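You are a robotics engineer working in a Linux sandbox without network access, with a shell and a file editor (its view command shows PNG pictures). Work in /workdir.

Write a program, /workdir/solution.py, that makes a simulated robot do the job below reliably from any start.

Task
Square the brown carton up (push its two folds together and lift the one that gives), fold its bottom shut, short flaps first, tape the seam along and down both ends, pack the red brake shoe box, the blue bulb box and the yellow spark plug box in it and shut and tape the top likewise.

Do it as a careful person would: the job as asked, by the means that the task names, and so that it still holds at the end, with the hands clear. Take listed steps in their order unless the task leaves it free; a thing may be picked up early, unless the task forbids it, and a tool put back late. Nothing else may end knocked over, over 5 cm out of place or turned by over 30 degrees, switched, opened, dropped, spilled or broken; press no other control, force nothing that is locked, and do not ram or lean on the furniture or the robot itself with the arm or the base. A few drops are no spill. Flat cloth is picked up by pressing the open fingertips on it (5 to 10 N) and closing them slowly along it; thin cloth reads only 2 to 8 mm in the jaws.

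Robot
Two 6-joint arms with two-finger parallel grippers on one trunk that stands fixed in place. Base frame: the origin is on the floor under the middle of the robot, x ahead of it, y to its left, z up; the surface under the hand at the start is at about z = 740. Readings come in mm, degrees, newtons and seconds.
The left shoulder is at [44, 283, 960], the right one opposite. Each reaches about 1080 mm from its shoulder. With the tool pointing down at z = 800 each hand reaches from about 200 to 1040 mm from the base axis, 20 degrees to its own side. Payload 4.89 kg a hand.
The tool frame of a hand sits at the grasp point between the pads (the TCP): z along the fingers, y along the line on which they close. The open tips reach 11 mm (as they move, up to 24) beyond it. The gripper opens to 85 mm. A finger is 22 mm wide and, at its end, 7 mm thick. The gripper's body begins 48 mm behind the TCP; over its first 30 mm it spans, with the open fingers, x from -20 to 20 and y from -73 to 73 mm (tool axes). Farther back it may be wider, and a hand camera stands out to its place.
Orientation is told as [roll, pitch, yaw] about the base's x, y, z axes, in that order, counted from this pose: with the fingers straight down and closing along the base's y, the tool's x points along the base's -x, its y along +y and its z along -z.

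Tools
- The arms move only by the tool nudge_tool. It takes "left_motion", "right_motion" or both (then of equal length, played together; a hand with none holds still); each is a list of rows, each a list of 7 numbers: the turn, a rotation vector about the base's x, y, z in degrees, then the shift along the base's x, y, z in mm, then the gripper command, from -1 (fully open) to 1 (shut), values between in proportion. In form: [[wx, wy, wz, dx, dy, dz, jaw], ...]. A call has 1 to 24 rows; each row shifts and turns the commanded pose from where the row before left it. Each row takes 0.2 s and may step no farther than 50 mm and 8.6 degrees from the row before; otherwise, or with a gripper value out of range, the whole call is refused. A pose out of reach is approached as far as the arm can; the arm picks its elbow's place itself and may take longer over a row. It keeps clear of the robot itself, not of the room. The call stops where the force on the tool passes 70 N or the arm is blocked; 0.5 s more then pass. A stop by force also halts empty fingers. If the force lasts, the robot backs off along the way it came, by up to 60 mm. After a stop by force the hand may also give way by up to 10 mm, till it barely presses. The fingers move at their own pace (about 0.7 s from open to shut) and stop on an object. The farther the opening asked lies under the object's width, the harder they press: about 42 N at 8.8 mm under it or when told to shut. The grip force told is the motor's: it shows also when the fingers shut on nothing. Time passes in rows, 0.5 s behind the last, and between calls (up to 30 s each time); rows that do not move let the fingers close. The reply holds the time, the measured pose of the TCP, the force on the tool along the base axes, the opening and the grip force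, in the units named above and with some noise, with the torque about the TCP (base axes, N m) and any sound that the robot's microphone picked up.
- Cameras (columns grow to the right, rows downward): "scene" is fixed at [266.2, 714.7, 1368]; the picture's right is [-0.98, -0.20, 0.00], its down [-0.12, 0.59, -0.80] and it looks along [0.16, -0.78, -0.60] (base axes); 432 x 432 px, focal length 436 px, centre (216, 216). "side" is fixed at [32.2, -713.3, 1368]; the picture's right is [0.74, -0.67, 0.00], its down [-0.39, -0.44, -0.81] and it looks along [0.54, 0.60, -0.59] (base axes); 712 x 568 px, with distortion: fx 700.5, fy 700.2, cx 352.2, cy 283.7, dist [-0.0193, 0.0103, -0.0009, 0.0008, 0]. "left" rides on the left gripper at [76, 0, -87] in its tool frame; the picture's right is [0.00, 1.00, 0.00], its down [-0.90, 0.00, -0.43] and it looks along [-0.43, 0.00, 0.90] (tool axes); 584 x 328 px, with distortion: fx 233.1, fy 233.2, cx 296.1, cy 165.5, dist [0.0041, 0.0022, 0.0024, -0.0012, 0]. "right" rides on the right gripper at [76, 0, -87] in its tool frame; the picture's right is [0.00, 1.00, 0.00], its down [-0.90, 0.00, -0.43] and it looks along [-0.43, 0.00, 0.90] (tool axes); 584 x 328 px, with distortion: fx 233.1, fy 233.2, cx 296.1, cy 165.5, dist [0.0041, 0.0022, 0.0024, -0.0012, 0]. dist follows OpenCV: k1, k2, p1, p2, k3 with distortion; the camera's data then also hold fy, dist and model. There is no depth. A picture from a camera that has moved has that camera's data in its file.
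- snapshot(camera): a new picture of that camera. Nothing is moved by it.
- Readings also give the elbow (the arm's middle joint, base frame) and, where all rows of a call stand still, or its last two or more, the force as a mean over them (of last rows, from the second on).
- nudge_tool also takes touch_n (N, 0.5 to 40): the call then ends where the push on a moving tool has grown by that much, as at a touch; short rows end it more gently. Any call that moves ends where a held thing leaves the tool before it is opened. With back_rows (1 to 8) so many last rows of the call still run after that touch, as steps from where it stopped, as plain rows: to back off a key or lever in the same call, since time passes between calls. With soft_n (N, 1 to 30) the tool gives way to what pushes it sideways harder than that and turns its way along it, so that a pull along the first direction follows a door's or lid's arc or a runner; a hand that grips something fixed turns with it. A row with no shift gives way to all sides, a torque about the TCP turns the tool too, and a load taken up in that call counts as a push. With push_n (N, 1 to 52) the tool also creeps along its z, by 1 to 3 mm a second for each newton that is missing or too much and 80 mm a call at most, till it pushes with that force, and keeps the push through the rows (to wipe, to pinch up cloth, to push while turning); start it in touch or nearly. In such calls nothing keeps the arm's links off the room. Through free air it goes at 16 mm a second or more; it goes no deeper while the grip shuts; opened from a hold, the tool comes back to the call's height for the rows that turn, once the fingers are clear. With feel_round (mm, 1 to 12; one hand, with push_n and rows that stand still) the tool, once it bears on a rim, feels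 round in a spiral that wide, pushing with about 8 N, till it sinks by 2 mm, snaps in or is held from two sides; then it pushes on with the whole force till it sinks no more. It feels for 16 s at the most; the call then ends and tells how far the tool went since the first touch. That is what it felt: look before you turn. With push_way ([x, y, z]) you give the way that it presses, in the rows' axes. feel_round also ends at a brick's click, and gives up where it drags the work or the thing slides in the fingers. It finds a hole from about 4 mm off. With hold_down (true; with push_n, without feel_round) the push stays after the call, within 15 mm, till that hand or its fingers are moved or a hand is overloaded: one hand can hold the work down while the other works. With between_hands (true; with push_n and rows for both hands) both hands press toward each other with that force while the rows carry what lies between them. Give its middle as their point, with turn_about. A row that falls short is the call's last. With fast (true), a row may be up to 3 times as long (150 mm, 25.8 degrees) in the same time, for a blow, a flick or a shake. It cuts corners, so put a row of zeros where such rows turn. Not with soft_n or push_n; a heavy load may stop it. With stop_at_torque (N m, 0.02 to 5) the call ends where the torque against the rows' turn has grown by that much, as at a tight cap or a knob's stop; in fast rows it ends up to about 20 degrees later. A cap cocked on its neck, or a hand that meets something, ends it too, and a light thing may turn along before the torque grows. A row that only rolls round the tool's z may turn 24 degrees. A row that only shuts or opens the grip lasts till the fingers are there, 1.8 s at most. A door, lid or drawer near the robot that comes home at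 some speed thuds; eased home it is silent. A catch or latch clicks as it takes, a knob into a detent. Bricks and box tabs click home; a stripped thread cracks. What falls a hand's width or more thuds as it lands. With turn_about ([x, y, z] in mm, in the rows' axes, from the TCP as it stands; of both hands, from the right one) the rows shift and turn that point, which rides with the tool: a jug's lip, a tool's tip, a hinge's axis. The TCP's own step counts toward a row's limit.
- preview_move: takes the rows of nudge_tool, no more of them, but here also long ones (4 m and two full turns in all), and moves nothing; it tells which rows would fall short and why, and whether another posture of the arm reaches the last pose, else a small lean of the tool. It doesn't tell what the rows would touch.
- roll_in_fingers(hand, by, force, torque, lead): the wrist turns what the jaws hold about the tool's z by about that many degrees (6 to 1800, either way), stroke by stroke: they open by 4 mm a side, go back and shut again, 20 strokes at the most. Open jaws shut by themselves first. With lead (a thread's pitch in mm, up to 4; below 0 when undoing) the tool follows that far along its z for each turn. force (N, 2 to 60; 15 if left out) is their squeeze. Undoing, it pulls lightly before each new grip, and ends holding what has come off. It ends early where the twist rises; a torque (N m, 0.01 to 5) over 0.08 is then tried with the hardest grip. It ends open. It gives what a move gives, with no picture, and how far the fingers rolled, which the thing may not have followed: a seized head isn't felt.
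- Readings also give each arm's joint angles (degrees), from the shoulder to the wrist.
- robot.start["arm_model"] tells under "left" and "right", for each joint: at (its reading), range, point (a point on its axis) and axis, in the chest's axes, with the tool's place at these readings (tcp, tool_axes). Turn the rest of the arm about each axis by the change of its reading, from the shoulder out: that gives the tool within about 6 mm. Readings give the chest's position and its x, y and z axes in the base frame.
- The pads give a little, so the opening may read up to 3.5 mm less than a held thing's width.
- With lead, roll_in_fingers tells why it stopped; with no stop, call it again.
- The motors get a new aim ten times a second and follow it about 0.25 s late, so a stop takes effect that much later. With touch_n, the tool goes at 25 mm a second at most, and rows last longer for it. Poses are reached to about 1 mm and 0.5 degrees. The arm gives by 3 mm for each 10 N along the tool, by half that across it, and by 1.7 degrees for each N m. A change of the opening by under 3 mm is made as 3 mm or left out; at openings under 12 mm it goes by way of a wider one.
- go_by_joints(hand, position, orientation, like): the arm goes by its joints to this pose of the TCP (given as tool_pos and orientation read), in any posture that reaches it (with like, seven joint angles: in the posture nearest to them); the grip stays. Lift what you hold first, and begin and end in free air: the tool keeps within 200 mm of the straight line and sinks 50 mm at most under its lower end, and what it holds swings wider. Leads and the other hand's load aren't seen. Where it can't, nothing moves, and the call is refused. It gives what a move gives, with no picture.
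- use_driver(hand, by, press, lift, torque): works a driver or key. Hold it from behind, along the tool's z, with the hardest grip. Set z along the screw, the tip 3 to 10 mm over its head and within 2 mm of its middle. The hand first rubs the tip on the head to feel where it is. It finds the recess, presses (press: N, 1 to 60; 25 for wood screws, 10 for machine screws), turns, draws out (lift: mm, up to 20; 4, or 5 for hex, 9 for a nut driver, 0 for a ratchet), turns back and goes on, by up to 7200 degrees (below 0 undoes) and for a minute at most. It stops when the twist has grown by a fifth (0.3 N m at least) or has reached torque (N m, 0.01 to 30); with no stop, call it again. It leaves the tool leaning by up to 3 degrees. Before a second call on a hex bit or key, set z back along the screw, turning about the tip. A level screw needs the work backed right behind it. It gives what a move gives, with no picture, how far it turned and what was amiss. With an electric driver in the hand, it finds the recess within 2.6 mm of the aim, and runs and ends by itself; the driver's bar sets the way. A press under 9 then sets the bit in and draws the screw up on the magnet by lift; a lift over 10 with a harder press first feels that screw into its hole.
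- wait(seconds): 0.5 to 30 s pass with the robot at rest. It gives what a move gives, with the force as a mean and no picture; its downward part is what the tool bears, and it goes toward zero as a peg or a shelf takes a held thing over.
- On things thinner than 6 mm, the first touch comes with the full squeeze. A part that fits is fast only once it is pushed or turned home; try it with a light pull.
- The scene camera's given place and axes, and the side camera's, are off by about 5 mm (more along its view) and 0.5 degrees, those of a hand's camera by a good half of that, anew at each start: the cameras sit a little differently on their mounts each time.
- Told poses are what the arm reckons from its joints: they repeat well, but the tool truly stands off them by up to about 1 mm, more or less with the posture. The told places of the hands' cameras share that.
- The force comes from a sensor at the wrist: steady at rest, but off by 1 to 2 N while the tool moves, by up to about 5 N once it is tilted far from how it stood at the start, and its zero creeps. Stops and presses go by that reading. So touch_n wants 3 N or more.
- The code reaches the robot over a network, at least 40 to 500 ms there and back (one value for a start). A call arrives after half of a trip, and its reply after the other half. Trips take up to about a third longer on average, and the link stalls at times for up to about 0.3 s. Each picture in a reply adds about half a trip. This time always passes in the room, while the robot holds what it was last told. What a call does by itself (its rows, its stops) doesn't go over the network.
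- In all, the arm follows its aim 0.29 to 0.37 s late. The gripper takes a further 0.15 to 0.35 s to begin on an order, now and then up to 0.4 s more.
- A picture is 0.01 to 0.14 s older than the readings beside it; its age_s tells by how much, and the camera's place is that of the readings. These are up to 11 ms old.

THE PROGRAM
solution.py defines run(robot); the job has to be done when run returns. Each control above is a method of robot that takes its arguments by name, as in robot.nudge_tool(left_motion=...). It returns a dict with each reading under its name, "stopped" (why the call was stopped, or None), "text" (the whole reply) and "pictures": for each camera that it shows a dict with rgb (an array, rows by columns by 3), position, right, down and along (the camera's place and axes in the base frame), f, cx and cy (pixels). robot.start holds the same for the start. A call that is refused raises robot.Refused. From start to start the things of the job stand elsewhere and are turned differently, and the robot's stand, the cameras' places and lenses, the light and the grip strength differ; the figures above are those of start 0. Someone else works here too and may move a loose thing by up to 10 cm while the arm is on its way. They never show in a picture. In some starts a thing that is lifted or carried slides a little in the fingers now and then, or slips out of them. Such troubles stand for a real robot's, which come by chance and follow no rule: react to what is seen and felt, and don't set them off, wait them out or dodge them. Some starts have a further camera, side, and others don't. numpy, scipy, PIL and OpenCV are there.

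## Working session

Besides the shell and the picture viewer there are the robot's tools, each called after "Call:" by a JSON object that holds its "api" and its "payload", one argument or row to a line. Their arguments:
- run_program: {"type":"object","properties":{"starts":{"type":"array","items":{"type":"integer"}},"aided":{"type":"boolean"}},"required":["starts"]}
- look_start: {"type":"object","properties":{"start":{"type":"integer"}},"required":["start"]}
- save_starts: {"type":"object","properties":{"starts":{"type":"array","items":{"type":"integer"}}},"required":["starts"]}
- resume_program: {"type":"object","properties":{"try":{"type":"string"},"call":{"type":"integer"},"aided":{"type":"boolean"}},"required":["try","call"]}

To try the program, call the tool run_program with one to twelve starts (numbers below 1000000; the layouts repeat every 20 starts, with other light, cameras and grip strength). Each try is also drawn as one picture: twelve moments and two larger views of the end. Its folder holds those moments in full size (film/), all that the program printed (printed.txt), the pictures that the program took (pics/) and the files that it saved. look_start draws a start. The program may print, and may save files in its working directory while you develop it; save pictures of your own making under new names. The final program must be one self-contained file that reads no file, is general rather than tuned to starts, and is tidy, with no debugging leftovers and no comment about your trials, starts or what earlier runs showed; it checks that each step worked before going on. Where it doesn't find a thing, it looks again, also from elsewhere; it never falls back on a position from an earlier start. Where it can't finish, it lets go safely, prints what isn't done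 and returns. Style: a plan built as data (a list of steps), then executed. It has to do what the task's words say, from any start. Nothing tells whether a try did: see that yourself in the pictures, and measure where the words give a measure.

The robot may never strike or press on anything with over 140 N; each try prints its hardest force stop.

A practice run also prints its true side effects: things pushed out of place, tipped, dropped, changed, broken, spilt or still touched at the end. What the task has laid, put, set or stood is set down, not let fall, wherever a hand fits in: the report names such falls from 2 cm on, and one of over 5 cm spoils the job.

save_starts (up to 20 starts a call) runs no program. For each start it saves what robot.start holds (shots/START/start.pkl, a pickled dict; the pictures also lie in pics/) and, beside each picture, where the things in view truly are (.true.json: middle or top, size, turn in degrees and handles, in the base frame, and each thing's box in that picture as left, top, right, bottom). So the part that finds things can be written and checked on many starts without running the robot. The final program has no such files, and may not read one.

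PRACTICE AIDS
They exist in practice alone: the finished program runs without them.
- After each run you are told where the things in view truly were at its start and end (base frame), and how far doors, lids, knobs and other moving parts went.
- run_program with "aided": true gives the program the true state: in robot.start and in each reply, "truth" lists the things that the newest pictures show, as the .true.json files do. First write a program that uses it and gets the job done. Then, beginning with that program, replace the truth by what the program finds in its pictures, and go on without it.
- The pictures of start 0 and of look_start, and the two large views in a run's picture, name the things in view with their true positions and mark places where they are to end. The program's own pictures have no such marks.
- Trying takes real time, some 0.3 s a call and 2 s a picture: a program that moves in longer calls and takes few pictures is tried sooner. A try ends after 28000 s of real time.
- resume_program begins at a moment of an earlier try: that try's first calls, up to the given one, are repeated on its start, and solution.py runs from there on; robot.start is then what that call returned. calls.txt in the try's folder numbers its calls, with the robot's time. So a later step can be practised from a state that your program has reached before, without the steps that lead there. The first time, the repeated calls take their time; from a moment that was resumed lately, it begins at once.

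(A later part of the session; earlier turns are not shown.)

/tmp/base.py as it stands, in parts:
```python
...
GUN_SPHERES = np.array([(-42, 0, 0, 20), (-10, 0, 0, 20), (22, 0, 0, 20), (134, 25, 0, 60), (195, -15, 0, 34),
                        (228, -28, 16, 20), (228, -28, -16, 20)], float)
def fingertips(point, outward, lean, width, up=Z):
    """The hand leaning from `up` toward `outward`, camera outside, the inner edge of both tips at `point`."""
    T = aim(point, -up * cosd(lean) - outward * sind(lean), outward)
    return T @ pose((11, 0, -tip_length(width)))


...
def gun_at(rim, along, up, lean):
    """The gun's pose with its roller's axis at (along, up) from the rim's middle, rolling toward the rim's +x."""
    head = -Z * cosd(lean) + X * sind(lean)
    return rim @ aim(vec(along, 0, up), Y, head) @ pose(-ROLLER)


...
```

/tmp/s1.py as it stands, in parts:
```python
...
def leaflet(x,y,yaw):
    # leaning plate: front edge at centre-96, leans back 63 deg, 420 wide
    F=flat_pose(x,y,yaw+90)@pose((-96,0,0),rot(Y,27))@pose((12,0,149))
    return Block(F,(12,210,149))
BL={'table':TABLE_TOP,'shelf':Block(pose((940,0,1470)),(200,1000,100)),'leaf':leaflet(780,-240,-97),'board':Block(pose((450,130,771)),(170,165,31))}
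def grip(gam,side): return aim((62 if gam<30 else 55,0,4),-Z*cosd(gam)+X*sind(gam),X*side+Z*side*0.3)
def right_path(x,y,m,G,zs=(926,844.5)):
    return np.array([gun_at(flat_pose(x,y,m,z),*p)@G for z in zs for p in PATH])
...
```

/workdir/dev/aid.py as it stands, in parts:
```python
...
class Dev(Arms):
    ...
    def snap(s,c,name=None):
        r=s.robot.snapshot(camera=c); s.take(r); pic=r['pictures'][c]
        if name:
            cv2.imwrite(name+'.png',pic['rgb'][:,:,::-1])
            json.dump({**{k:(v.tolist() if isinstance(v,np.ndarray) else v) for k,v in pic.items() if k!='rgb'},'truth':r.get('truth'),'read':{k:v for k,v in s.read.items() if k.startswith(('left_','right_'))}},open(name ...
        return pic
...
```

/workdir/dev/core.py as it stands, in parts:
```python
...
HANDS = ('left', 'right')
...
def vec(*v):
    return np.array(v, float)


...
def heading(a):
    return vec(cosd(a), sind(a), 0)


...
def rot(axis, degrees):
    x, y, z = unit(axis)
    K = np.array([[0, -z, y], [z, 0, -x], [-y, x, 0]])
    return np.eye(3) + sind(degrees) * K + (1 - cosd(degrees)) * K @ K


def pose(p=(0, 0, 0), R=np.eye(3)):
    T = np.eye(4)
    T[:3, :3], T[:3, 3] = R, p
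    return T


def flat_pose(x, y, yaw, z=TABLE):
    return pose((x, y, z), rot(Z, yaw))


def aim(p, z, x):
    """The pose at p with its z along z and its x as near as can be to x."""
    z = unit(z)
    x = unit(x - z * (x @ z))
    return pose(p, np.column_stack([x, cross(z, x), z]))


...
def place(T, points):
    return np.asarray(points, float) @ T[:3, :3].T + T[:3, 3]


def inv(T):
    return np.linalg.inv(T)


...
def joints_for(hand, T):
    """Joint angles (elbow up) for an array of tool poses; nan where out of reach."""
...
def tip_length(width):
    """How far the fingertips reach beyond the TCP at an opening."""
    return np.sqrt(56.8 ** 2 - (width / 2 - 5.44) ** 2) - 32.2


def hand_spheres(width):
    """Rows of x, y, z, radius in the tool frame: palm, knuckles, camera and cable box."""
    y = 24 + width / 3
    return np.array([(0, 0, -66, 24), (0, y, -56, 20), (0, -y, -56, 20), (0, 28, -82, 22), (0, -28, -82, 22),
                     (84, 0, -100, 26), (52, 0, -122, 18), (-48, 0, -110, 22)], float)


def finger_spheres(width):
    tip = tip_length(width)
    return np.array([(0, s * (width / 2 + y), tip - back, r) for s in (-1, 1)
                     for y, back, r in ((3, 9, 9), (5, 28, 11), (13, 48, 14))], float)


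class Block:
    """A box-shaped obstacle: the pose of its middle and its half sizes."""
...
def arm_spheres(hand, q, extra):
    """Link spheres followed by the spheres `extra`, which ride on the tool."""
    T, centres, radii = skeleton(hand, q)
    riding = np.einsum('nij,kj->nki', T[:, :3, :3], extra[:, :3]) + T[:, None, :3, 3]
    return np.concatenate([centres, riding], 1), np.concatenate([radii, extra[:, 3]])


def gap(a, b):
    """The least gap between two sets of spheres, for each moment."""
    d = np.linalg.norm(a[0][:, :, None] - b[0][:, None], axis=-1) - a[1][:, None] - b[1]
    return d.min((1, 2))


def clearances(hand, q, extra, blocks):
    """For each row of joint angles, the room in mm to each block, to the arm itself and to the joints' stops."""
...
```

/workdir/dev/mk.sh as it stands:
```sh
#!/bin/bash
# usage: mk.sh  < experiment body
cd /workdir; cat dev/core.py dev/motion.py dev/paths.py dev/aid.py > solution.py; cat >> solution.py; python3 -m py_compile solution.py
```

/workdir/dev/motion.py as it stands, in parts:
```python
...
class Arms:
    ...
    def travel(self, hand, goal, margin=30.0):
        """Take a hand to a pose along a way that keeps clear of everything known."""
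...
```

```bash
cd /workdir; cat > /tmp/s3.py <<'E'
__name__='x'; exec(open('/tmp/s1.py').read())
A=[(-160,-55,5),(-136,-55,5),(-136,10,5),(-136,60,0),(-100,16,0)]
def hold(rim,a0,d,lean,up):
    T=fingertips(vec(a0,-45,3.5),heading(d),lean,40)   # camera on lower side
    if up: T=aim(vec(a0,-45,3.5),T[:3,2],-T[:3,0])@pose((-11,0,-tip_length(40)))
    return rim@T
exl=np.vstack([hand_spheres(40)])
for gam in (22,40):
  G=grip(gam,-1); L=GUN_SPHERES.copy(); L[:,:3]=place(inv(G),GUN_SPHERES[:,:3]); ex=np.vstack([hand_spheres(22),L])
  for m in (255,270,285):
    for x,y in ((400,-220),(460,-220),(400,-320),(460,-320),(520,-260)):
        path=A
        opts=list(itertools.product((-80,-40,0,40),(-150,-135,-120,-105,-90,-60),(15,30,45,60),(0,1))); S=np.full(len(opts),999.)
        for z in (926,844.5):
            rim=flat_pose(x,y,m,z); R=arm_spheres('right',joints_for('right',np.array([gun_at(rim,*p)@G for p in path])),ex)
            q=joints_for('left',np.array([hold(rim,*o) for o in opts])); c=clearances('left',q,exl,{**BL,'c':Block(rim@pose((0,0,-90)),(124,89,93.5))}); c['c']=c['c']+45
            Ls=arm_spheres('left',q,np.vstack([exl,finger_spheres(40)]))
            g=np.min([np.nan_to_num(gap(Ls,(R[0][i:i+1],R[1])),nan=-999) for i in range(len(path))],0)
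            S=np.minimum(S,np.minimum(np.min(list(c.values()),0),g))
        i=np.argsort(-S)[:4]; print(gam,m,x,y,[(opts[j],int(S[j])) for j in i])
E
python3 /tmp/s3.py
```

```text
22 255 400 -220 [((40, -135, 45, 0), 51), ((0, -120, 45, 0), 41), ((40, -120, 45, 0), 38), ((40, -150, 45, 0), 37)]
22 255 460 -220 [((40, -150, 45, 1), 37), ((40, -150, 45, 0), 37), ((-40, -90, 60, 0), 37), ((-40, -90, 60, 1), 37)]
22 255 400 -320 [((40, -135, 60, 0), 36), ((40, -150, 60, 0), 33), ((0, -120, 60, 0), 30), ((40, -150, 60, 1), 27)]
22 255 460 -320 [((40, -150, 45, 1), 37), ((40, -150, 45, 0), 37), ((0, -120, 60, 0), 36), ((40, -135, 60, 0), 36)]
22 255 520 -260 [((-40, -105, 60, 0), 33), ((40, -150, 60, 1), 28), ((40, -150, 60, 0), 28), ((40, -135, 60, 0), 24)]
22 270 400 -220 [((0, -135, 60, 0), 22), ((-40, -120, 60, 0), 22), ((-40, -120, 60, 1), 22), ((0, -120, 60, 0), 19)]
22 270 460 -220 [((0, -120, 60, 1), 33), ((0, -120, 60, 0), 33), ((0, -135, 60, 0), 22), ((-40, -120, 60, 0), 22)]
22 270 400 -320 [((0, -135, 60, 1), 12), ((0, -135, 60, 0), 12), ((-80, -120, 60, 1), 11), ((-80, -120, 60, 0), 11)]
22 270 460 -320 [((0, -135, 60, 0), 22), ((-40, -120, 60, 0), 20), ((-40, -120, 60, 1), 20), ((-80, -120, 60, 1), 11)]
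22 270 520 -260 [((40, -135, 60, 0), 24), ((0, -135, 60, 0), 22), ((-40, -120, 60, 1), 22), ((-40, -120, 60, 0), 22)]
22 285 400 -220 [((-80, -120, 45, 0), 9), ((-80, -120, 45, 1), 9), ((-80, -120, 60, 0), 7), ((-80, -120, 60, 1), 7)]
22 285 460 -220 [((40, -60, 60, 0), 23), ((-40, -120, 60, 1), 16), ((-40, -120, 60, 0), 16), ((-80, -120, 60, 1), 11)]
22 285 400 -320 [((-80, -135, 45, 0), 3), ((-80, -135, 45, 1), 3), ((-80, -135, 60, 0), 2), ((-80, -135, 60, 1), 2)]
22 285 460 -320 [((-40, -60, 45, 0), 10), ((-40, -60, 45, 1), 10), ((40, -90, 30, 0), 8), ((40, -90, 30, 1), 8)]
22 285 520 -260 [((0, -60, 60, 0), 19), ((40, -105, 60, 1), 12), ((40, -105, 60, 0), 12), ((-80, -120, 60, 0), 11)]
40 255 400 -220 [((40, -135, 45, 0), 51), ((40, -120, 45, 0), 48), ((0, -105, 45, 1), 44), ((0, -105, 45, 0), 44)]
40 255 460 -220 [((40, -120, 45, 0), 58), ((40, -135, 45, 0), 53), ((0, -105, 45, 1), 45), ((0, -105, 45, 0), 45)]
40 255 400 -320 [((40, -135, 60, 0), 36), ((0, -120, 45, 0), 35), ((0, -120, 45, 1), 35), ((40, -135, 45, 0), 35)]
40 255 460 -320 [((40, -135, 45, 0), 48), ((40, -120, 60, 0), 42), ((0, -120, 45, 0), 41), ((40, -150, 45, 0), 37)]
40 255 520 -260 [((40, -135, 45, 0), 43), ((0, -105, 60, 0), 38), ((0, -105, 60, 1), 38), ((40, -150, 45, 1), 37)]
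40 270 400 -220 [((-40, -105, 45, 1), 31), ((-40, -105, 45, 0), 31), ((0, -135, 60, 0), 22), ((-40, -120, 60, 0), 22)]
40 270 460 -220 [((0, -120, 45, 0), 34), ((0, -120, 45, 1), 34), ((40, -120, 60, 1), 34), ((40, -120, 60, 0), 34)]
40 270 400 -320 [((-40, -120, 45, 0), 17), ((-40, -120, 45, 1), 17), ((-80, -105, 30, 0), 13), ((0, -135, 60, 0), 12)]
40 270 460 -320 [((0, -120, 60, 1), 25), ((0, -120, 60, 0), 25), ((40, -60, 30, 1), 23), ((40, -60, 30, 0), 23)]
40 270 520 -260 [((0, -120, 60, 1), 38), ((0, -120, 60, 0), 38), ((40, -120, 60, 0), 33), ((40, -120, 60, 1), 33)]
40 285 400 -220 [((40, -90, 30, 0), 15), ((40, -90, 30, 1), 15), ((40, -60, 30, 1), 12), ((40, -60, 30, 0), 12)]
40 285 460 -220 [((40, -60, 45, 0), 28), ((40, -60, 45, 1), 26), ((40, -60, 30, 1), 26), ((40, -60, 30, 0), 26)]
40 285 400 -320 [((-80, -120, 45, 0), 5), ((-80, -120, 45, 1), 5), ((-80, -135, 45, 0), 3), ((-80, -135, 45, 1), 3)]
40 285 460 -320 [((-40, -60, 45, 0), 22), ((-40, -60, 45, 1), 22), ((-80, -60, 45, 1), 12), ((-80, -60, 45, 0), 12)]
40 285 520 -260 [((0, -60, 45, 0), 46), ((-40, -60, 60, 0), 28), ((0, -60, 45, 1), 28), ((0, -60, 60, 0), 27)]
```

```bash
cd /workdir; cat > /tmp/s4.py <<'E'
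__name__='x'; exec(open('/tmp/s1.py').read())
A=[(-160,-55,5),(-136,10,5),(-90,16,0)]
def hold(a0,d,lean,up):
    T=fingertips(vec(a0,0,3.5),heading(d),lean,85)   # camera on lower side
    if up: T=aim(vec(a0,0,3.5),T[:3,2],-T[:3,0])@pose((-11,0,-tip_length(85)))
    return T
exl=np.vstack([hand_spheres(85)])
opts=list(itertools.product((20,50,80),(-150,-135,-122,-58,-45,-25,0),(15,30,45,58),(0,1))); H=np.array([hold(*o) for o in opts])
BL['leaf']=leaflet(820,-240,-97)
for gam in (22,40):
  G=grip(gam,-1); L=GUN_SPHERES.copy(); L[:,:3]=place(inv(G),GUN_SPHERES[:,:3]); ex=np.vstack([hand_spheres(22),L])
  for m in (225,240,255,270):
    print('gam',gam,'m',m)
    for y in (-200,-260,-320):
      row=[]
      for x in (380,420,460,500,540):
        S=np.full(len(opts),999.)
        c=clearances('right',joints_for('right',right_path(x,y,m,G)),ex[:12],BL); r=min(v.min() for k,v in c.items() if k!='board')
        if r<0: row.append('%-26s'%'-'); continue
        for z in (926,844.5):
            rim=flat_pose(x,y,m,z); R=arm_spheres('right',joints_for('right',np.array([gun_at(rim,*p)@G for p in A])),ex)
            q=joints_for('left',rim@H); c=clearances('left',q,exl,{'c':Block(rim@pose((0,0,-90)),(124,89,93.5)),'b':BL['board']}); c['c']=c['c']+45
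            Ls=arm_spheres('left',q,np.vstack([exl,finger_spheres(85)]))
            g=np.min([np.nan_to_num(gap(Ls,(R[0][i:i+1],R[1])),nan=-999) for i in range(len(A))],0)
            S=np.minimum(S,np.minimum(np.min(list(c.values()),0),g))
        j=S.argmax(); row.append('%-26s'%('R%d L%d %s'%(r,S[j],str(opts[j]).replace(' ',''))))
      print('  ',y,*row)
E
python3 /tmp/s4.py
```

```text
gam 22 m 225
   -200 -                          -                          R0 L64 (80,-122,45,1)      R21 L64 (80,-122,45,1)     R3 L36 (80,-135,45,0)     
   -260 -                          -                          R14 L64 (80,-122,45,1)     R17 L61 (80,-135,45,1)     -                         
   -320 -                          R5 L61 (80,-135,45,1)      R30 L61 (80,-135,45,1)     R14 L52 (80,-135,45,1)     -                         
gam 22 m 240
   -200 -                          R35 L55 (80,-122,45,0)     R32 L53 (80,-135,45,1)     R22 L33 (80,-135,58,1)     -                         
   -260 R15 L42 (80,-122,45,0)     R50 L43 (80,-135,45,1)     R30 L48 (80,-135,45,1)     R21 L40 (80,-122,58,0)     -                         
   -320 R47 L36 (80,-122,58,0)     R54 L43 (80,-122,58,0)     R28 L50 (80,-122,58,0)     R20 L41 (80,-122,58,0)     R6 L26 (50,-135,58,0)     
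gam 22 m 255
   -200 R66 L31 (80,-122,58,0)     R47 L38 (80,-122,58,0)     R34 L39 (80,-122,58,0)     R22 L26 (50,-135,58,0)     -                         
   -260 R65 L27 (80,-122,58,0)     R52 L31 (80,-122,58,0)     R35 L30 (50,-122,58,0)     R21 L30 (50,-122,58,0)     -                         
   -320 R57 L15 (50,-122,58,0)     R58 L22 (50,-122,58,0)     R38 L28 (50,-122,58,0)     R20 L24 (50,-122,58,0)     R7 L14 (50,-135,58,0)     
gam 22 m 270
   -200 R62 L27 (50,-25,45,0)      R60 L21 (80,-45,58,0)      R41 L9 (80,-122,58,0)      R23 L1 (20,-122,58,0)      -                         
   -260 R55 L19 (80,-45,30,0)      R53 L31 (50,-45,45,0)      R45 L31 (20,-45,58,0)      R28 L9 (80,-122,58,0)      -                         
   -320 R47 L11 (50,-58,30,0)      R47 L17 (50,-58,30,0)      R43 L22 (20,-58,58,0)      R30 L21 (20,-58,45,0)      R7 L16 (80,-122,58,0)     
gam 40 m 225
   -200 -                          -                          -                          -                          -                         
   -260 -                          -                          -                          R0 L66 (80,-135,30,0)      -                         
   -320 -                          -                          R27 L69 (80,-135,30,1)     R4 L64 (80,-122,45,1)      -                         
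gam 40 m 240
   -200 -                          R23 L55 (80,-122,45,0)     R18 L61 (80,-135,45,1)     -                          -                         
   -260 -                          R36 L55 (80,-122,45,0)     R26 L55 (80,-122,45,0)     -                          -                         
   -320 R30 L38 (80,-122,45,0)     R55 L51 (80,-122,45,0)     R34 L55 (80,-122,45,0)     -                          -                         
gam 40 m 255
   -200 R53 L32 (80,0,30,0)        R61 L40 (20,0,45,0)        R25 L39 (80,-122,58,0)     -                          -                         
   -260 R70 L27 (80,-122,58,0)     R71 L32 (80,-122,58,0)     R35 L38 (80,-122,58,0)     R1 L43 (80,-122,58,0)      -                         
   -320 R78 L17 (80,-122,58,0)     R71 L28 (80,-122,58,0)     R46 L33 (80,-122,58,0)     R9 L38 (80,-122,58,0)      -                         
gam 40 m 270
   -200 R85 L27 (50,-25,45,0)      R85 L33 (80,-45,30,0)      R51 L49 (80,-45,45,0)      R16 L31 (20,-45,58,0)      -                         
   -260 R77 L19 (80,-45,30,0)      R79 L34 (50,-45,45,0)      R62 L39 (80,-58,30,0)      R26 L47 (80,-58,45,0)      -                         
   -320 R70 L11 (50,-58,30,0)      R71 L18 (20,-58,45,0)      R66 L39 (20,-58,45,0)      R37 L42 (20,-58,45,0)      R2 L16 (80,-122,58,0)     
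```

```bash
cd /workdir
cat > /tmp/b.py <<'E'
VIEW=pose((76,0,-87),rot(Y,-10))
def view(eye,target,up=-X): return aim(eye,np.subtract(target,eye),up)@inv(VIEW)
def run(robot):
    b=Dev(robot); b.blocks['shelf']=Block(pose((940,0,1470)),(200,1000,100))
    for k,(x,tx) in enumerate(((380,400),(420,760))):
        for h,y in (('right',-440),('left',130)):
            b.travel(h,view(vec(x,y,1270),(tx,y,740)))
        for h in HANDS: b.snap(h,'%s%d'%(h,k))
    g=b.T.get('red tape gun')
    if g:
        c=vec(*g['centre']); b.travel('right',view(c+vec(-40,0,330),c,-heading(g['yaw']))); b.snap('right','gun')
    c=vec(*b.T['spares board']['centre']); b.travel('left',view(c+vec(-40,0,380),c)); b.snap('left','board')
    import pickle; pickle.dump(b.T,open('T.pkl','wb'))
E
dev/mk.sh < /tmp/b.py
```

```text
(no output)
```

Call:
{"api": "run_program", "payload": {
  "starts": [0,1,2,3,4,5,6,7,8,9],
  "aided": true
}}

```text
start 0: the program ran to its end; ended at 14 s after 12 calls; force stops 0; side effects: none; picture: runs/034_start0/film.png
truly, at the start (base frame, mm): brown carton middle [386.0, -152.0, 742.0], turned -63.0 degrees; red brake shoe box middle [491.0, 324.0, 776.0], turned 26.0 degrees; brown carton inside top [347.0, -172.0, 828.0], turned -63.0 degrees; blue bulb box middle [524.0, 240.0, 780.0], turned 22.0 degrees; yellow spark plug box middle [556.0, 162.0, 771.0], turned 19.0 degrees; spares board middle [524.0, 240.0, 749.0], turned 22.0 degrees; water tub middle [816.0, 300.0, 767.0], turned -90.0 degrees; brown carton back top flap middle [547.0, -261.0, 752.0], turned to 0.0 degrees (shut 90.0, open 0.0); carton leaflet middle [819.0, -310.0, 873.0], turned -111.0 degrees; brown carton back wall middle [464.0, -303.0, 752.0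], turned to 178.0 degrees (shut 90.0, open 0.0); brown carton front top flap middle [470.0, -109.0, 742.0], turned to 0.0 degrees (shut 90.0, open 0.0); brown carton back bottom flap middle [380.0, -346.0, 752.0], turned to 0.0 degrees (shut 90.0, open 0.0); brown carton right bottom flap middle [399.0, -376.0, 745.0], turned to -0.0 degrees (shut 90.0, open 0.0); brown carton left top flap middle [450.0, -80.0, 749.0], turned to 0.0 degrees (shut 90.0, open 0.0); brown carton left wall middle [370.0, -121.0, 749.0], turned to 2.0 degrees (shut 90.0, open 0.0); red tape gun middle [439.0, -561.0, 769.0], turned -3.0 degrees
truly, at the end (base frame, mm): brown carton middle [386.0, -152.0, 742.0], turned -63.0 degrees; red brake shoe box middle [491.0, 324.0, 776.0], turned 26.0 degrees; brown carton inside top [347.0, -172.0, 828.0], turned -63.0 degrees; blue bulb box middle [524.0, 240.0, 780.0], turned 22.0 degrees; yellow spark plug box middle [556.0, 162.0, 771.0], turned 19.0 degrees; red tape gun middle [439.0, -561.0, 769.0], turned -3.0 degrees; spares board middle [524.0, 240.0, 749.0], turned 22.0 degrees; brown carton right bottom flap middle [399.0, -376.0, 745.0], turned to -0.0 degrees (shut 90.0, open 0.0); brown carton back bottom flap middle [380.0, -346.0, 752.0], turned to 0.0 degrees (shut 90.0, open 0.0); brown carton right wall middle [480.0, -335.0, 745.0], turned to 2.0 degrees (shut 90.0, open 0.0); yellow duster middle [659.0, -743.0, 762.0], its own corners [[718.0, -720.0, 745.0], [765.0, -784.0, 757.0], [609.0, -685.0, 783.0], [654.0, -653.0, 741.0]], 20% lying open; brown carton back wall middle [464.0, -303.0, 752.0], turned to 178.0 degrees (shut 90.0, open 0.0); brown carton right top flap middle [560.0, -294.0, 745.0], turned to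 -0.0 degrees (shut 90.0, open 0.0); water tub middle [816.0, 300.0, 767.0], turned -90.0 degrees; brown carton back top flap middle [547.0, -261.0, 752.0], turned to 0.0 degrees (shut 90.0, open 0.0); brown carton left top flap middle [450.0, -80.0, 749.0], turned to 0.0 degrees (shut 90.0, open 0.0)
truly, parts that move: brown carton back top flap turns from 90 (shut) to 0 (open) degrees: 0 at the start, 0 to 0 on the way, 0 at the end; brown carton back wall turns from 90 (shut) to 0 (open) degrees: 178 at the start, 178 to 178 on the way, 178 at the end; brown carton front top flap turns from 90 (shut) to 0 (open) degrees: 0 at the start, 0 to 0 on the way, 0 at the end; brown carton back bottom flap turns from 90 (shut) to 0 (open) degrees: 0 at the start, 0 to 0 on the way, 0 at the end; brown carton right bottom flap turns from 90 (shut) to 0 (open) degrees: -0 at the start, -0 to -0 on the way, -0 at the end; brown carton left top flap turns from 90 (shut) to 0 (open) degrees: 0 at the start, 0 to 0 on the way, 0 at the end; brown carton left wall turns from 90 (shut) to 0 (open) degrees: 2 at the start, 2 to 2 on the way, 2 at the end; brown carton right wall turns from 90 (shut) to 0 (open) degrees: 2 at the start, 2 to 2 on the way, 2 at the end

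start 1: the program ran to its end; ended at 14 s after 12 calls; force stops 0; side effects: none; picture: runs/034_start1/film.png
truly, at the start (base frame, mm): brown carton middle [333.0, -137.0, 742.0], turned -90.0 degrees; red brake shoe box middle [521.0, 117.0, 776.0], turned -102.0 degrees; brown carton inside top [288.0, -137.0, 828.0], turned -90.0 degrees; blue bulb box middle [434.0, 141.0, 780.0], turned -106.0 degrees; yellow spark plug box middle [352.0, 164.0, 771.0], turned -109.0 degrees; carton leaflet middle [793.0, -309.0, 873.0], turned -96.0 degrees; spares board middle [434.0, 141.0, 749.0], turned -106.0 degrees; brown carton back top flap middle [426.0, -308.0, 752.0], turned to 0.0 degrees (shut 90.0, open 0.0); brown carton right top flap middle [421.0, -343.0, 745.0], turned to -0.0 degrees (shut 90.0, open 0.0); red tape gun middle [441.0, -565.0, 769.0], turned -2.0 degrees; water tub middle [766.0, 300.0, 767.0], turned -90.0 degrees; brown carton front top flap middle [427.0, -138.0, 742.0], turned to 0.0 degrees (shut 90.0, open 0.0); brown carton back wall middle [332.0, -307.0, 752.0], turned to 178.0 degrees (shut 90.0, open 0.0); brown carton right wall middle [331.0, -343.0, 745.0], turned to 2.0 degrees (shut 90.0, open 0.0)
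truly, at the end (base frame, mm): brown carton middle [333.0, -137.0, 742.0], turned -90.0 degrees; red brake shoe box middle [521.0, 117.0, 776.0], turned -102.0 degrees; brown carton inside top [288.0, -137.0, 828.0], turned -90.0 degrees; blue bulb box middle [434.0, 141.0, 780.0], turned -106.0 degrees; yellow spark plug box middle [352.0, 164.0, 771.0], turned -109.0 degrees; red tape gun middle [441.0, -565.0, 769.0], turned -2.0 degrees; spares board middle [434.0, 141.0, 749.0], turned -106.0 degrees; yellow duster middle [609.0, -743.0, 762.0], its own corners [[669.0, -720.0, 745.0], [715.0, -784.0, 757.0], [559.0, -684.0, 783.0], [605.0, -653.0, 741.0]], 20% lying open; brown carton right top flap middle [421.0, -343.0, 745.0], turned to -0.0 degrees (shut 90.0, open 0.0); brown carton back top flap middle [426.0, -308.0, 752.0], turned to 0.0 degrees (shut 90.0, open 0.0); brown carton right wall middle [331.0, -343.0, 745.0], turned to 2.0 degrees (shut 90.0, open 0.0); brown carton left top flap middle [423.0, -103.0, 749.0], turned to 0.0 degrees (shut 90.0, open 0.0); brown carton back wall middle [332.0, -307.0, 752.0], turned to 178.0 degrees (shut 90.0, open 0.0); brown carton left wall middle [333.0, -102.0, 749.0], turned to 2.0 degrees (shut 90.0, open 0.0); brown carton front top flap middle [427.0, -138.0, 742.0], turned to 0.0 degrees (shut 90.0, open 0.0); brown carton right bottom flap middle [241.0, -342.0, 745.0], turned to -0.0 degrees (shut 90.0, open 0.0)
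truly, parts that move: brown carton back top flap turns from 90 (shut) to 0 (open) degrees: 0 at the start, 0 to 0 on the way, 0 at the end; brown carton right top flap turns from 90 (shut) to 0 (open) degrees: -0 at the start, -0 to -0 on the way, -0 at the end; brown carton front top flap turns from 90 (shut) to 0 (open) degrees: 0 at the start, 0 to 0 on the way, 0 at the end; brown carton back wall turns from 90 (shut) to 0 (open) degrees: 178 at the start, 178 to 178 on the way, 178 at the end; brown carton right wall turns from 90 (shut) to 0 (open) degrees: 2 at the start, 2 to 2 on the way, 2 at the end; brown carton right bottom flap turns from 90 (shut) to 0 (open) degrees: -0 at the start, -0 to -0 on the way, -0 at the end; brown carton back bottom flap turns from 90 (shut) to 0 (open) degrees: 0 at the start, 0 to 0 on the way, 0 at the end; brown carton left top flap turns from 90 (shut) to 0 (open) degrees: 0 at the start, 0 to 0 on the way, 0 at the end

start 2: the program ran to its end; ended at 15 s after 12 calls; force stops 0; side effects: none; picture: runs/034_start2/film.png
truly, at the start (base frame, mm): brown carton middle [583.0, -195.0, 742.0], turned -66.0 degrees; red brake shoe box middle [582.0, 99.0, 776.0], turned 121.0 degrees; brown carton inside top [543.0, -213.0, 828.0], turned -66.0 degrees; blue bulb box middle [662.0, 141.0, 780.0], turned 118.0 degrees; yellow spark plug box middle [738.0, 180.0, 771.0], turned 114.0 degrees; brown carton back bottom flap middle [568.0, -388.0, 752.0], turned to 0.0 degrees (shut 90.0, open 0.0); brown carton right bottom flap middle [586.0, -419.0, 745.0], turned to -0.0 degrees (shut 90.0, open 0.0); brown carton back wall middle [654.0, -350.0, 752.0], turned to 178.0 degrees (shut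 90.0, open 0.0); spares board middle [662.0, 141.0, 749.0], turned 118.0 degrees; red tape gun middle [667.0, -613.0, 769.0], turned 0.0 degrees; brown carton back top flap middle [739.0, -311.0, 752.0], turned to 0.0 degrees (shut 90.0, open 0.0); brown carton front bottom flap middle [498.0, -234.0, 742.0], turned to 0.0 degrees (shut 90.0, open 0.0); brown carton left bottom flap middle [487.0, -200.0, 749.0], turned to 0.0 degrees (shut 90.0, open 0.0); brown carton left wall middle [569.0, -163.0, 749.0], turned to 2.0 degrees (shut 90.0, open 0.0); brown carton front top flap middle [669.0, -156.0, 742.0], turned to 0.0 degrees (shut 90.0, open 0.0); brown carton left top flap middle [651.0, -126.0, 749.0], turned to 0.0 degrees (shut 90.0, open 0.0)
truly, at the end (base frame, mm): brown carton middle [583.0, -195.0, 742.0], turned -66.0 degrees; red brake shoe box middle [582.0, 99.0, 776.0], turned 121.0 degrees; brown carton inside top [543.0, -213.0, 828.0], turned -66.0 degrees; blue bulb box middle [662.0, 141.0, 780.0], turned 118.0 degrees; yellow spark plug box middle [738.0, 180.0, 771.0], turned 114.0 degrees; red tape gun middle [667.0, -613.0, 769.0], turned 0.0 degrees; spares board middle [662.0, 141.0, 749.0], turned 118.0 degrees; yellow duster middle [859.0, -793.0, 762.0], its own corners [[918.0, -770.0, 745.0], [965.0, -834.0, 757.0], [809.0, -735.0, 783.0], [854.0, -703.0, 741.0]], 20% lying open; brown carton right bottom flap middle [586.0, -419.0, 745.0], turned to -0.0 degrees (shut 90.0, open 0.0); brown carton right wall middle [668.0, -382.0, 745.0], turned to 2.0 degrees (shut 90.0, open 0.0); brown carton back bottom flap middle [568.0, -388.0, 752.0], turned to 0.0 degrees (shut 90.0, open 0.0); brown carton back wall middle [654.0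, -350.0, 752.0], turned to 178.0 degrees (shut 90.0, open 0.0); brown carton right top flap middle [750.0, -344.0, 745.0], turned to -0.0 degrees (shut 90.0, open 0.0); brown carton left top flap middle [651.0, -126.0, 749.0], turned to 0.0 degrees (shut 90.0, open 0.0); brown carton back top flap middle [739.0, -311.0, 752.0], turned to 0.0 degrees (shut 90.0, open 0.0); brown carton front top flap middle [669.0, -156.0, 742.0], turned to 0.0 degrees (shut 90.0, open 0.0)
truly, parts that move: brown carton back bottom flap turns from 90 (shut) to 0 (open) degrees: 0 at the start, 0 to 0 on the way, 0 at the end; brown carton right bottom flap turns from 90 (shut) to 0 (open) degrees: -0 at the start, -0 to -0 on the way, -0 at the end; brown carton back wall turns from 90 (shut) to 0 (open) degrees: 178 at the start, 178 to 178 on the way, 178 at the end; brown carton back top flap turns from 90 (shut) to 0 (open) degrees: 0 at the start, 0 to 0 on the way, 0 at the end; brown carton front bottom flap turns from 90 (shut) to 0 (open) degrees: 0 at the start, 0 to 0 on the way, 0 at the end; brown carton left bottom flap turns from 90 (shut) to 0 (open) degrees: 0 at the start, 0 to 0 on the way, 0 at the end; brown carton left wall turns from 90 (shut) to 0 (open) degrees: 2 at the start, 2 to 2 on the way, 2 at the end; brown carton front top flap turns from 90 (shut) to 0 (open) degrees: 0 at the start, 0 to 0 on the way, 0 at the end

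start 3: the program ran to its end; ended at 17 s after 12 calls; force stops 0; side effects: none; picture: runs/034_start3/film.png
truly, at the start (base frame, mm): brown carton middle [381.0, -115.0, 742.0], turned -90.0 degrees; red brake shoe box middle [378.0, 136.0, 776.0], turned 96.0 degrees; brown carton inside top [336.0, -115.0, 828.0], turned -90.0 degrees; blue bulb box middle [468.0, 139.0, 780.0], turned 92.0 degrees; yellow spark plug box middle [553.0, 142.0, 771.0], turned 89.0 degrees; water tub middle [766.0, 300.0, 767.0], turned -90.0 degrees; spares board middle [468.0, 139.0, 749.0], turned 92.0 degrees; brown carton back top flap middle [475.0, -285.0, 752.0], turned to 0.0 degrees (shut 90.0, open 0.0); brown carton front top flap middle [475.0, -115.0, 742.0], turned to 0.0 degrees (shut 90.0, open 0.0); brown carton back wall middle [381.0, -285.0, 752.0], turned to 178.0 degrees (shut 90.0, open 0.0); brown carton left top flap middle [471.0, -80.0, 749.0], turned to 0.0 degrees (shut 90.0, open 0.0); brown carton right wall middle [381.0, -320.0, 745.0], turned to 2.0 degrees (shut 90.0, open 0.0); carton leaflet middle [836.0, -200.0, 873.0], turned -90.0 degrees; brown carton left wall middle [381.0, -80.0, 749.0], turned to 2.0 degrees (shut 90.0, open 0.0); brown carton back bottom flap middle [287.0, -285.0, 752.0], turned to 0.0 degrees (shut 90.0, open 0.0); brown carton right bottom flap middle [291.0, -320.0, 745.0], turned to -0.0 degrees (shut 90.0, open 0.0)
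truly, at the end (base frame, mm): brown carton middle [381.0, -115.0, 742.0], turned -90.0 degrees; red brake shoe box middle [378.0, 136.0, 776.0], turned 96.0 degrees; brown carton inside top [336.0, -115.0, 828.0], turned -90.0 degrees; blue bulb box middle [468.0, 139.0, 780.0], turned 92.0 degrees; yellow spark plug box middle [553.0, 142.0, 771.0], turned 89.0 degrees; red tape gun middle [411.0, -540.0, 769.0], turned 0.0 degrees; spares board middle [468.0, 139.0, 749.0], turned 92.0 degrees; brown carton right top flap middle [471.0, -320.0, 745.0], turned to -0.0 degrees (shut 90.0, open 0.0); brown carton right wall middle [381.0, -320.0, 745.0], turned to 2.0 degrees (shut 90.0, open 0.0); yellow duster middle [609.0, -743.0, 762.0], its own corners [[668.0, -720.0, 745.0], [715.0, -784.0, 757.0], [559.0, -685.0, 783.0], [604.0, -653.0, 741.0]], 20% lying open; brown carton left top flap middle [471.0, -80.0, 749.0], turned to 0.0 degrees (shut 90.0, open 0.0); brown carton back top flap middle [475.0, -285.0, 752.0], turned to 0.0 degrees (shut 90.0, open 0.0); brown carton back wall middle [381.0, -285.0, 752.0], turned to 178.0 degrees (shut 90.0, open 0.0); brown carton right bottom flap middle [291.0, -320.0, 745.0], turned to -0.0 degrees (shut 90.0, open 0.0); brown carton left wall middle [381.0, -80.0, 749.0], turned to 2.0 degrees (shut 90.0, open 0.0); brown carton front top flap middle [475.0, -115.0, 742.0], turned to 0.0 degrees (shut 90.0, open 0.0)
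truly, parts that move: brown carton back top flap turns from 90 (shut) to 0 (open) degrees: 0 at the start, 0 to 0 on the way, 0 at the end; brown carton front top flap turns from 90 (shut) to 0 (open) degrees: 0 at the start, 0 to 0 on the way, 0 at the end; brown carton back wall turns from 90 (shut) to 0 (open) degrees: 178 at the start, 178 to 178 on the way, 178 at the end; brown carton left top flap turns from 90 (shut) to 0 (open) degrees: 0 at the start, 0 to 0 on the way, 0 at the end; brown carton right wall turns from 90 (shut) to 0 (open) degrees: 2 at the start, 2 to 2 on the way, 2 at the end; brown carton left wall turns from 90 (shut) to 0 (open) degrees: 2 at the start, 2 to 2 on the way, 2 at the end; brown carton back bottom flap turns from 90 (shut) to 0 (open) degrees: 0 at the start, 0 to 0 on the way, 0 at the end; brown carton right bottom flap turns from 90 (shut) to 0 (open) degrees: -0 at the start, -0 to -0 on the way, -0 at the end

start 4: the program ran to its end; ended at 15 s after 12 calls; force stops 0; side effects: none; picture: runs/034_start4/film.png
truly, at the start (base frame, mm): red brake shoe box middle [474.0, 174.0, 776.0], turned -45.0 degrees; brown carton inside top [293.0, -199.0, 828.0], turned -76.0 degrees; blue bulb box middle [407.0, 115.0, 780.0], turned -49.0 degrees; yellow spark plug box middle [343.0, 59.0, 771.0], turned -52.0 degrees; spares board middle [407.0, 115.0, 749.0], turned -49.0 degrees; carton leaflet middle [772.0, -300.0, 873.0], turned -108.0 degrees; brown carton right top flap middle [472.0, -367.0, 745.0], turned to -0.0 degrees (shut 90.0, open 0.0); brown carton back top flap middle [467.0, -332.0, 752.0], turned to 0.0 degrees (shut 90.0, open 0.0); water tub middle [766.0, 200.0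, 767.0], turned -90.0 degrees; brown carton right wall middle [384.0, -388.0, 745.0], turned to 2.0 degrees (shut 90.0, open 0.0); brown carton back wall middle [376.0, -354.0, 752.0], turned to 178.0 degrees (shut 90.0, open 0.0); red tape gun middle [430.0, -648.0, 769.0], turned -7.0 degrees; brown carton left top flap middle [416.0, -133.0, 749.0], turned to 0.0 degrees (shut 90.0, open 0.0); brown carton front top flap middle [428.0, -167.0, 742.0], turned to 0.0 degrees (shut 90.0, open 0.0); brown carton right bottom flap middle [297.0, -409.0, 745.0], turned to -0.0 degrees (shut 90.0, open 0.0); brown carton back bottom flap middle [285.0, -376.0, 752.0], turned to 0.0 degrees (shut 90.0, open 0.0)
truly, at the end (base frame, mm): brown carton middle [337.0, -189.0, 742.0], turned -76.0 degrees; red brake shoe box middle [474.0, 174.0, 776.0], turned -45.0 degrees; brown carton inside top [293.0, -199.0, 828.0], turned -76.0 degrees; blue bulb box middle [407.0, 115.0, 780.0], turned -49.0 degrees; yellow spark plug box middle [343.0, 59.0, 771.0], turned -52.0 degrees; red tape gun middle [430.0, -648.0, 769.0], turned -7.0 degrees; spares board middle [407.0, 115.0, 749.0], turned -49.0 degrees; yellow duster middle [609.0, -843.0, 762.0], its own corners [[669.0, -820.0, 745.0], [715.0, -884.0, 757.0], [559.0, -784.0, 783.0], [605.0, -753.0, 741.0]], 20% lying open; brown carton left top flap middle [416.0, -133.0, 749.0], turned to 0.0 degrees (shut 90.0, open 0.0); brown carton right wall middle [384.0, -388.0, 745.0], turned to 2.0 degrees (shut 90.0, open 0.0); brown carton right top flap middle [472.0, -367.0, 745.0], turned to -0.0 degrees (shut 90.0, open 0.0); brown carton right bottom flap middle [297.0, -409.0, 745.0], turned to -0.0 degrees (shut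 90.0, open 0.0); brown carton back wall middle [376.0, -354.0, 752.0], turned to 178.0 degrees (shut 90.0, open 0.0); brown carton front top flap middle [428.0, -167.0, 742.0], turned to 0.0 degrees (shut 90.0, open 0.0); brown carton left wall middle [328.0, -154.0, 749.0], turned to 2.0 degrees (shut 90.0, open 0.0); brown carton back top flap middle [467.0, -332.0, 752.0], turned to 0.0 degrees (shut 90.0, open 0.0)
truly, parts that move: brown carton right top flap turns from 90 (shut) to 0 (open) degrees: -0 at the start, -0 to -0 on the way, -0 at the end; brown carton back top flap turns from 90 (shut) to 0 (open) degrees: 0 at the start, 0 to 0 on the way, 0 at the end; brown carton right wall turns from 90 (shut) to 0 (open) degrees: 2 at the start, 2 to 2 on the way, 2 at the end; brown carton back wall turns from 90 (shut) to 0 (open) degrees: 178 at the start, 178 to 178 on the way, 178 at the end; brown carton left top flap turns from 90 (shut) to 0 (open) degrees: 0 at the start, 0 to 0 on the way, 0 at the end; brown carton front top flap turns from 90 (shut) to 0 (open) degrees: 0 at the start, 0 to 0 on the way, 0 at the end; brown carton right bottom flap turns from 90 (shut) to 0 (open) degrees: -0 at the start, -0 to -0 on the way, -0 at the end; brown carton back bottom flap turns from 90 (shut) to 0 (open) degrees: 0 at the start, 0 to 0 on the way, 0 at the end

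start 5: the program ran to its end; ended at 13 s after 12 calls; force stops 0; side effects: none; picture: runs/034_start5/film.png
truly, at the start (base frame, mm): brown carton middle [431.0, -165.0, 742.0], turned -90.0 degrees; red brake shoe box middle [398.0, 85.0, 776.0], turned 126.0 degrees; brown carton inside top [386.0, -165.0, 828.0], turned -90.0 degrees; blue bulb box middle [474.0, 133.0, 780.0], turned 122.0 degrees; yellow spark plug box middle [546.0, 178.0, 771.0], turned 119.0 degrees; brown carton back top flap middle [525.0, -335.0, 752.0], turned to 0.0 degrees (shut 90.0, open 0.0); brown carton right top flap middle [521.0, -370.0, 745.0], turned to -0.0 degrees (shut 90.0, open 0.0); brown carton back wall middle [431.0, -335.0, 752.0], turned to 178.0 degrees (shut 90.0, open 0.0); brown carton right wall middle [431.0, -370.0, 745.0], turned to 2.0 degrees (shut 90.0, open 0.0); brown carton front top flap middle [525.0, -165.0, 742.0], turned to 0.0 degrees (shut 90.0, open 0.0); brown carton left top flap middle [521.0, -130.0, 749.0], turned to 0.0 degrees (shut 90.0, open 0.0); carton leaflet middle [886.0, -250.0, 873.0], turned -90.0 degrees; spares board middle [474.0, 133.0, 749.0], turned 122.0 degrees; brown carton back bottom flap middle [337.0, -335.0, 752.0], turned to 0.0 degrees (shut 90.0, open 0.0); brown carton left wall middle [431.0, -130.0, 749.0], turned to 2.0 degrees (shut 90.0, open 0.0); brown carton right bottom flap middle [341.0, -370.0, 745.0], turned to -0.0 degrees (shut 90.0, open 0.0)
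truly, at the end (base frame, mm): brown carton middle [431.0, -165.0, 742.0], turned -90.0 degrees; red brake shoe box middle [398.0, 85.0, 776.0], turned 126.0 degrees; brown carton inside top [386.0, -165.0, 828.0], turned -90.0 degrees; blue bulb box middle [474.0, 133.0, 780.0], turned 122.0 degrees; yellow spark plug box middle [546.0, 178.0, 771.0], turned 119.0 degrees; red tape gun middle [461.0, -589.0, 769.0], turned 0.0 degrees; spares board middle [474.0, 133.0, 749.0], turned 122.0 degrees; brown carton right top flap middle [521.0, -370.0, 745.0], turned to -0.0 degrees (shut 90.0, open 0.0); brown carton right wall middle [431.0, -370.0, 745.0], turned to 2.0 degrees (shut 90.0, open 0.0); yellow duster middle [659.0, -793.0, 762.0], its own corners [[719.0, -770.0, 745.0], [765.0, -834.0, 757.0], [609.0, -734.0, 783.0], [655.0, -703.0, 741.0]], 20% lying open; brown carton back top flap middle [525.0, -335.0, 752.0], turned to 0.0 degrees (shut 90.0, open 0.0); brown carton back wall middle [431.0, -335.0, 752.0], turned to 178.0 degrees (shut 90.0, open 0.0); brown carton right bottom flap middle [341.0, -370.0, 745.0], turned to -0.0 degrees (shut 90.0, open 0.0); brown carton left top flap middle [521.0, -130.0, 749.0], turned to 0.0 degrees (shut 90.0, open 0.0); brown carton back bottom flap middle [337.0, -335.0, 752.0], turned to 0.0 degrees (shut 90.0, open 0.0); brown carton left wall middle [431.0, -130.0, 749.0], turned to 2.0 degrees (shut 90.0, open 0.0)
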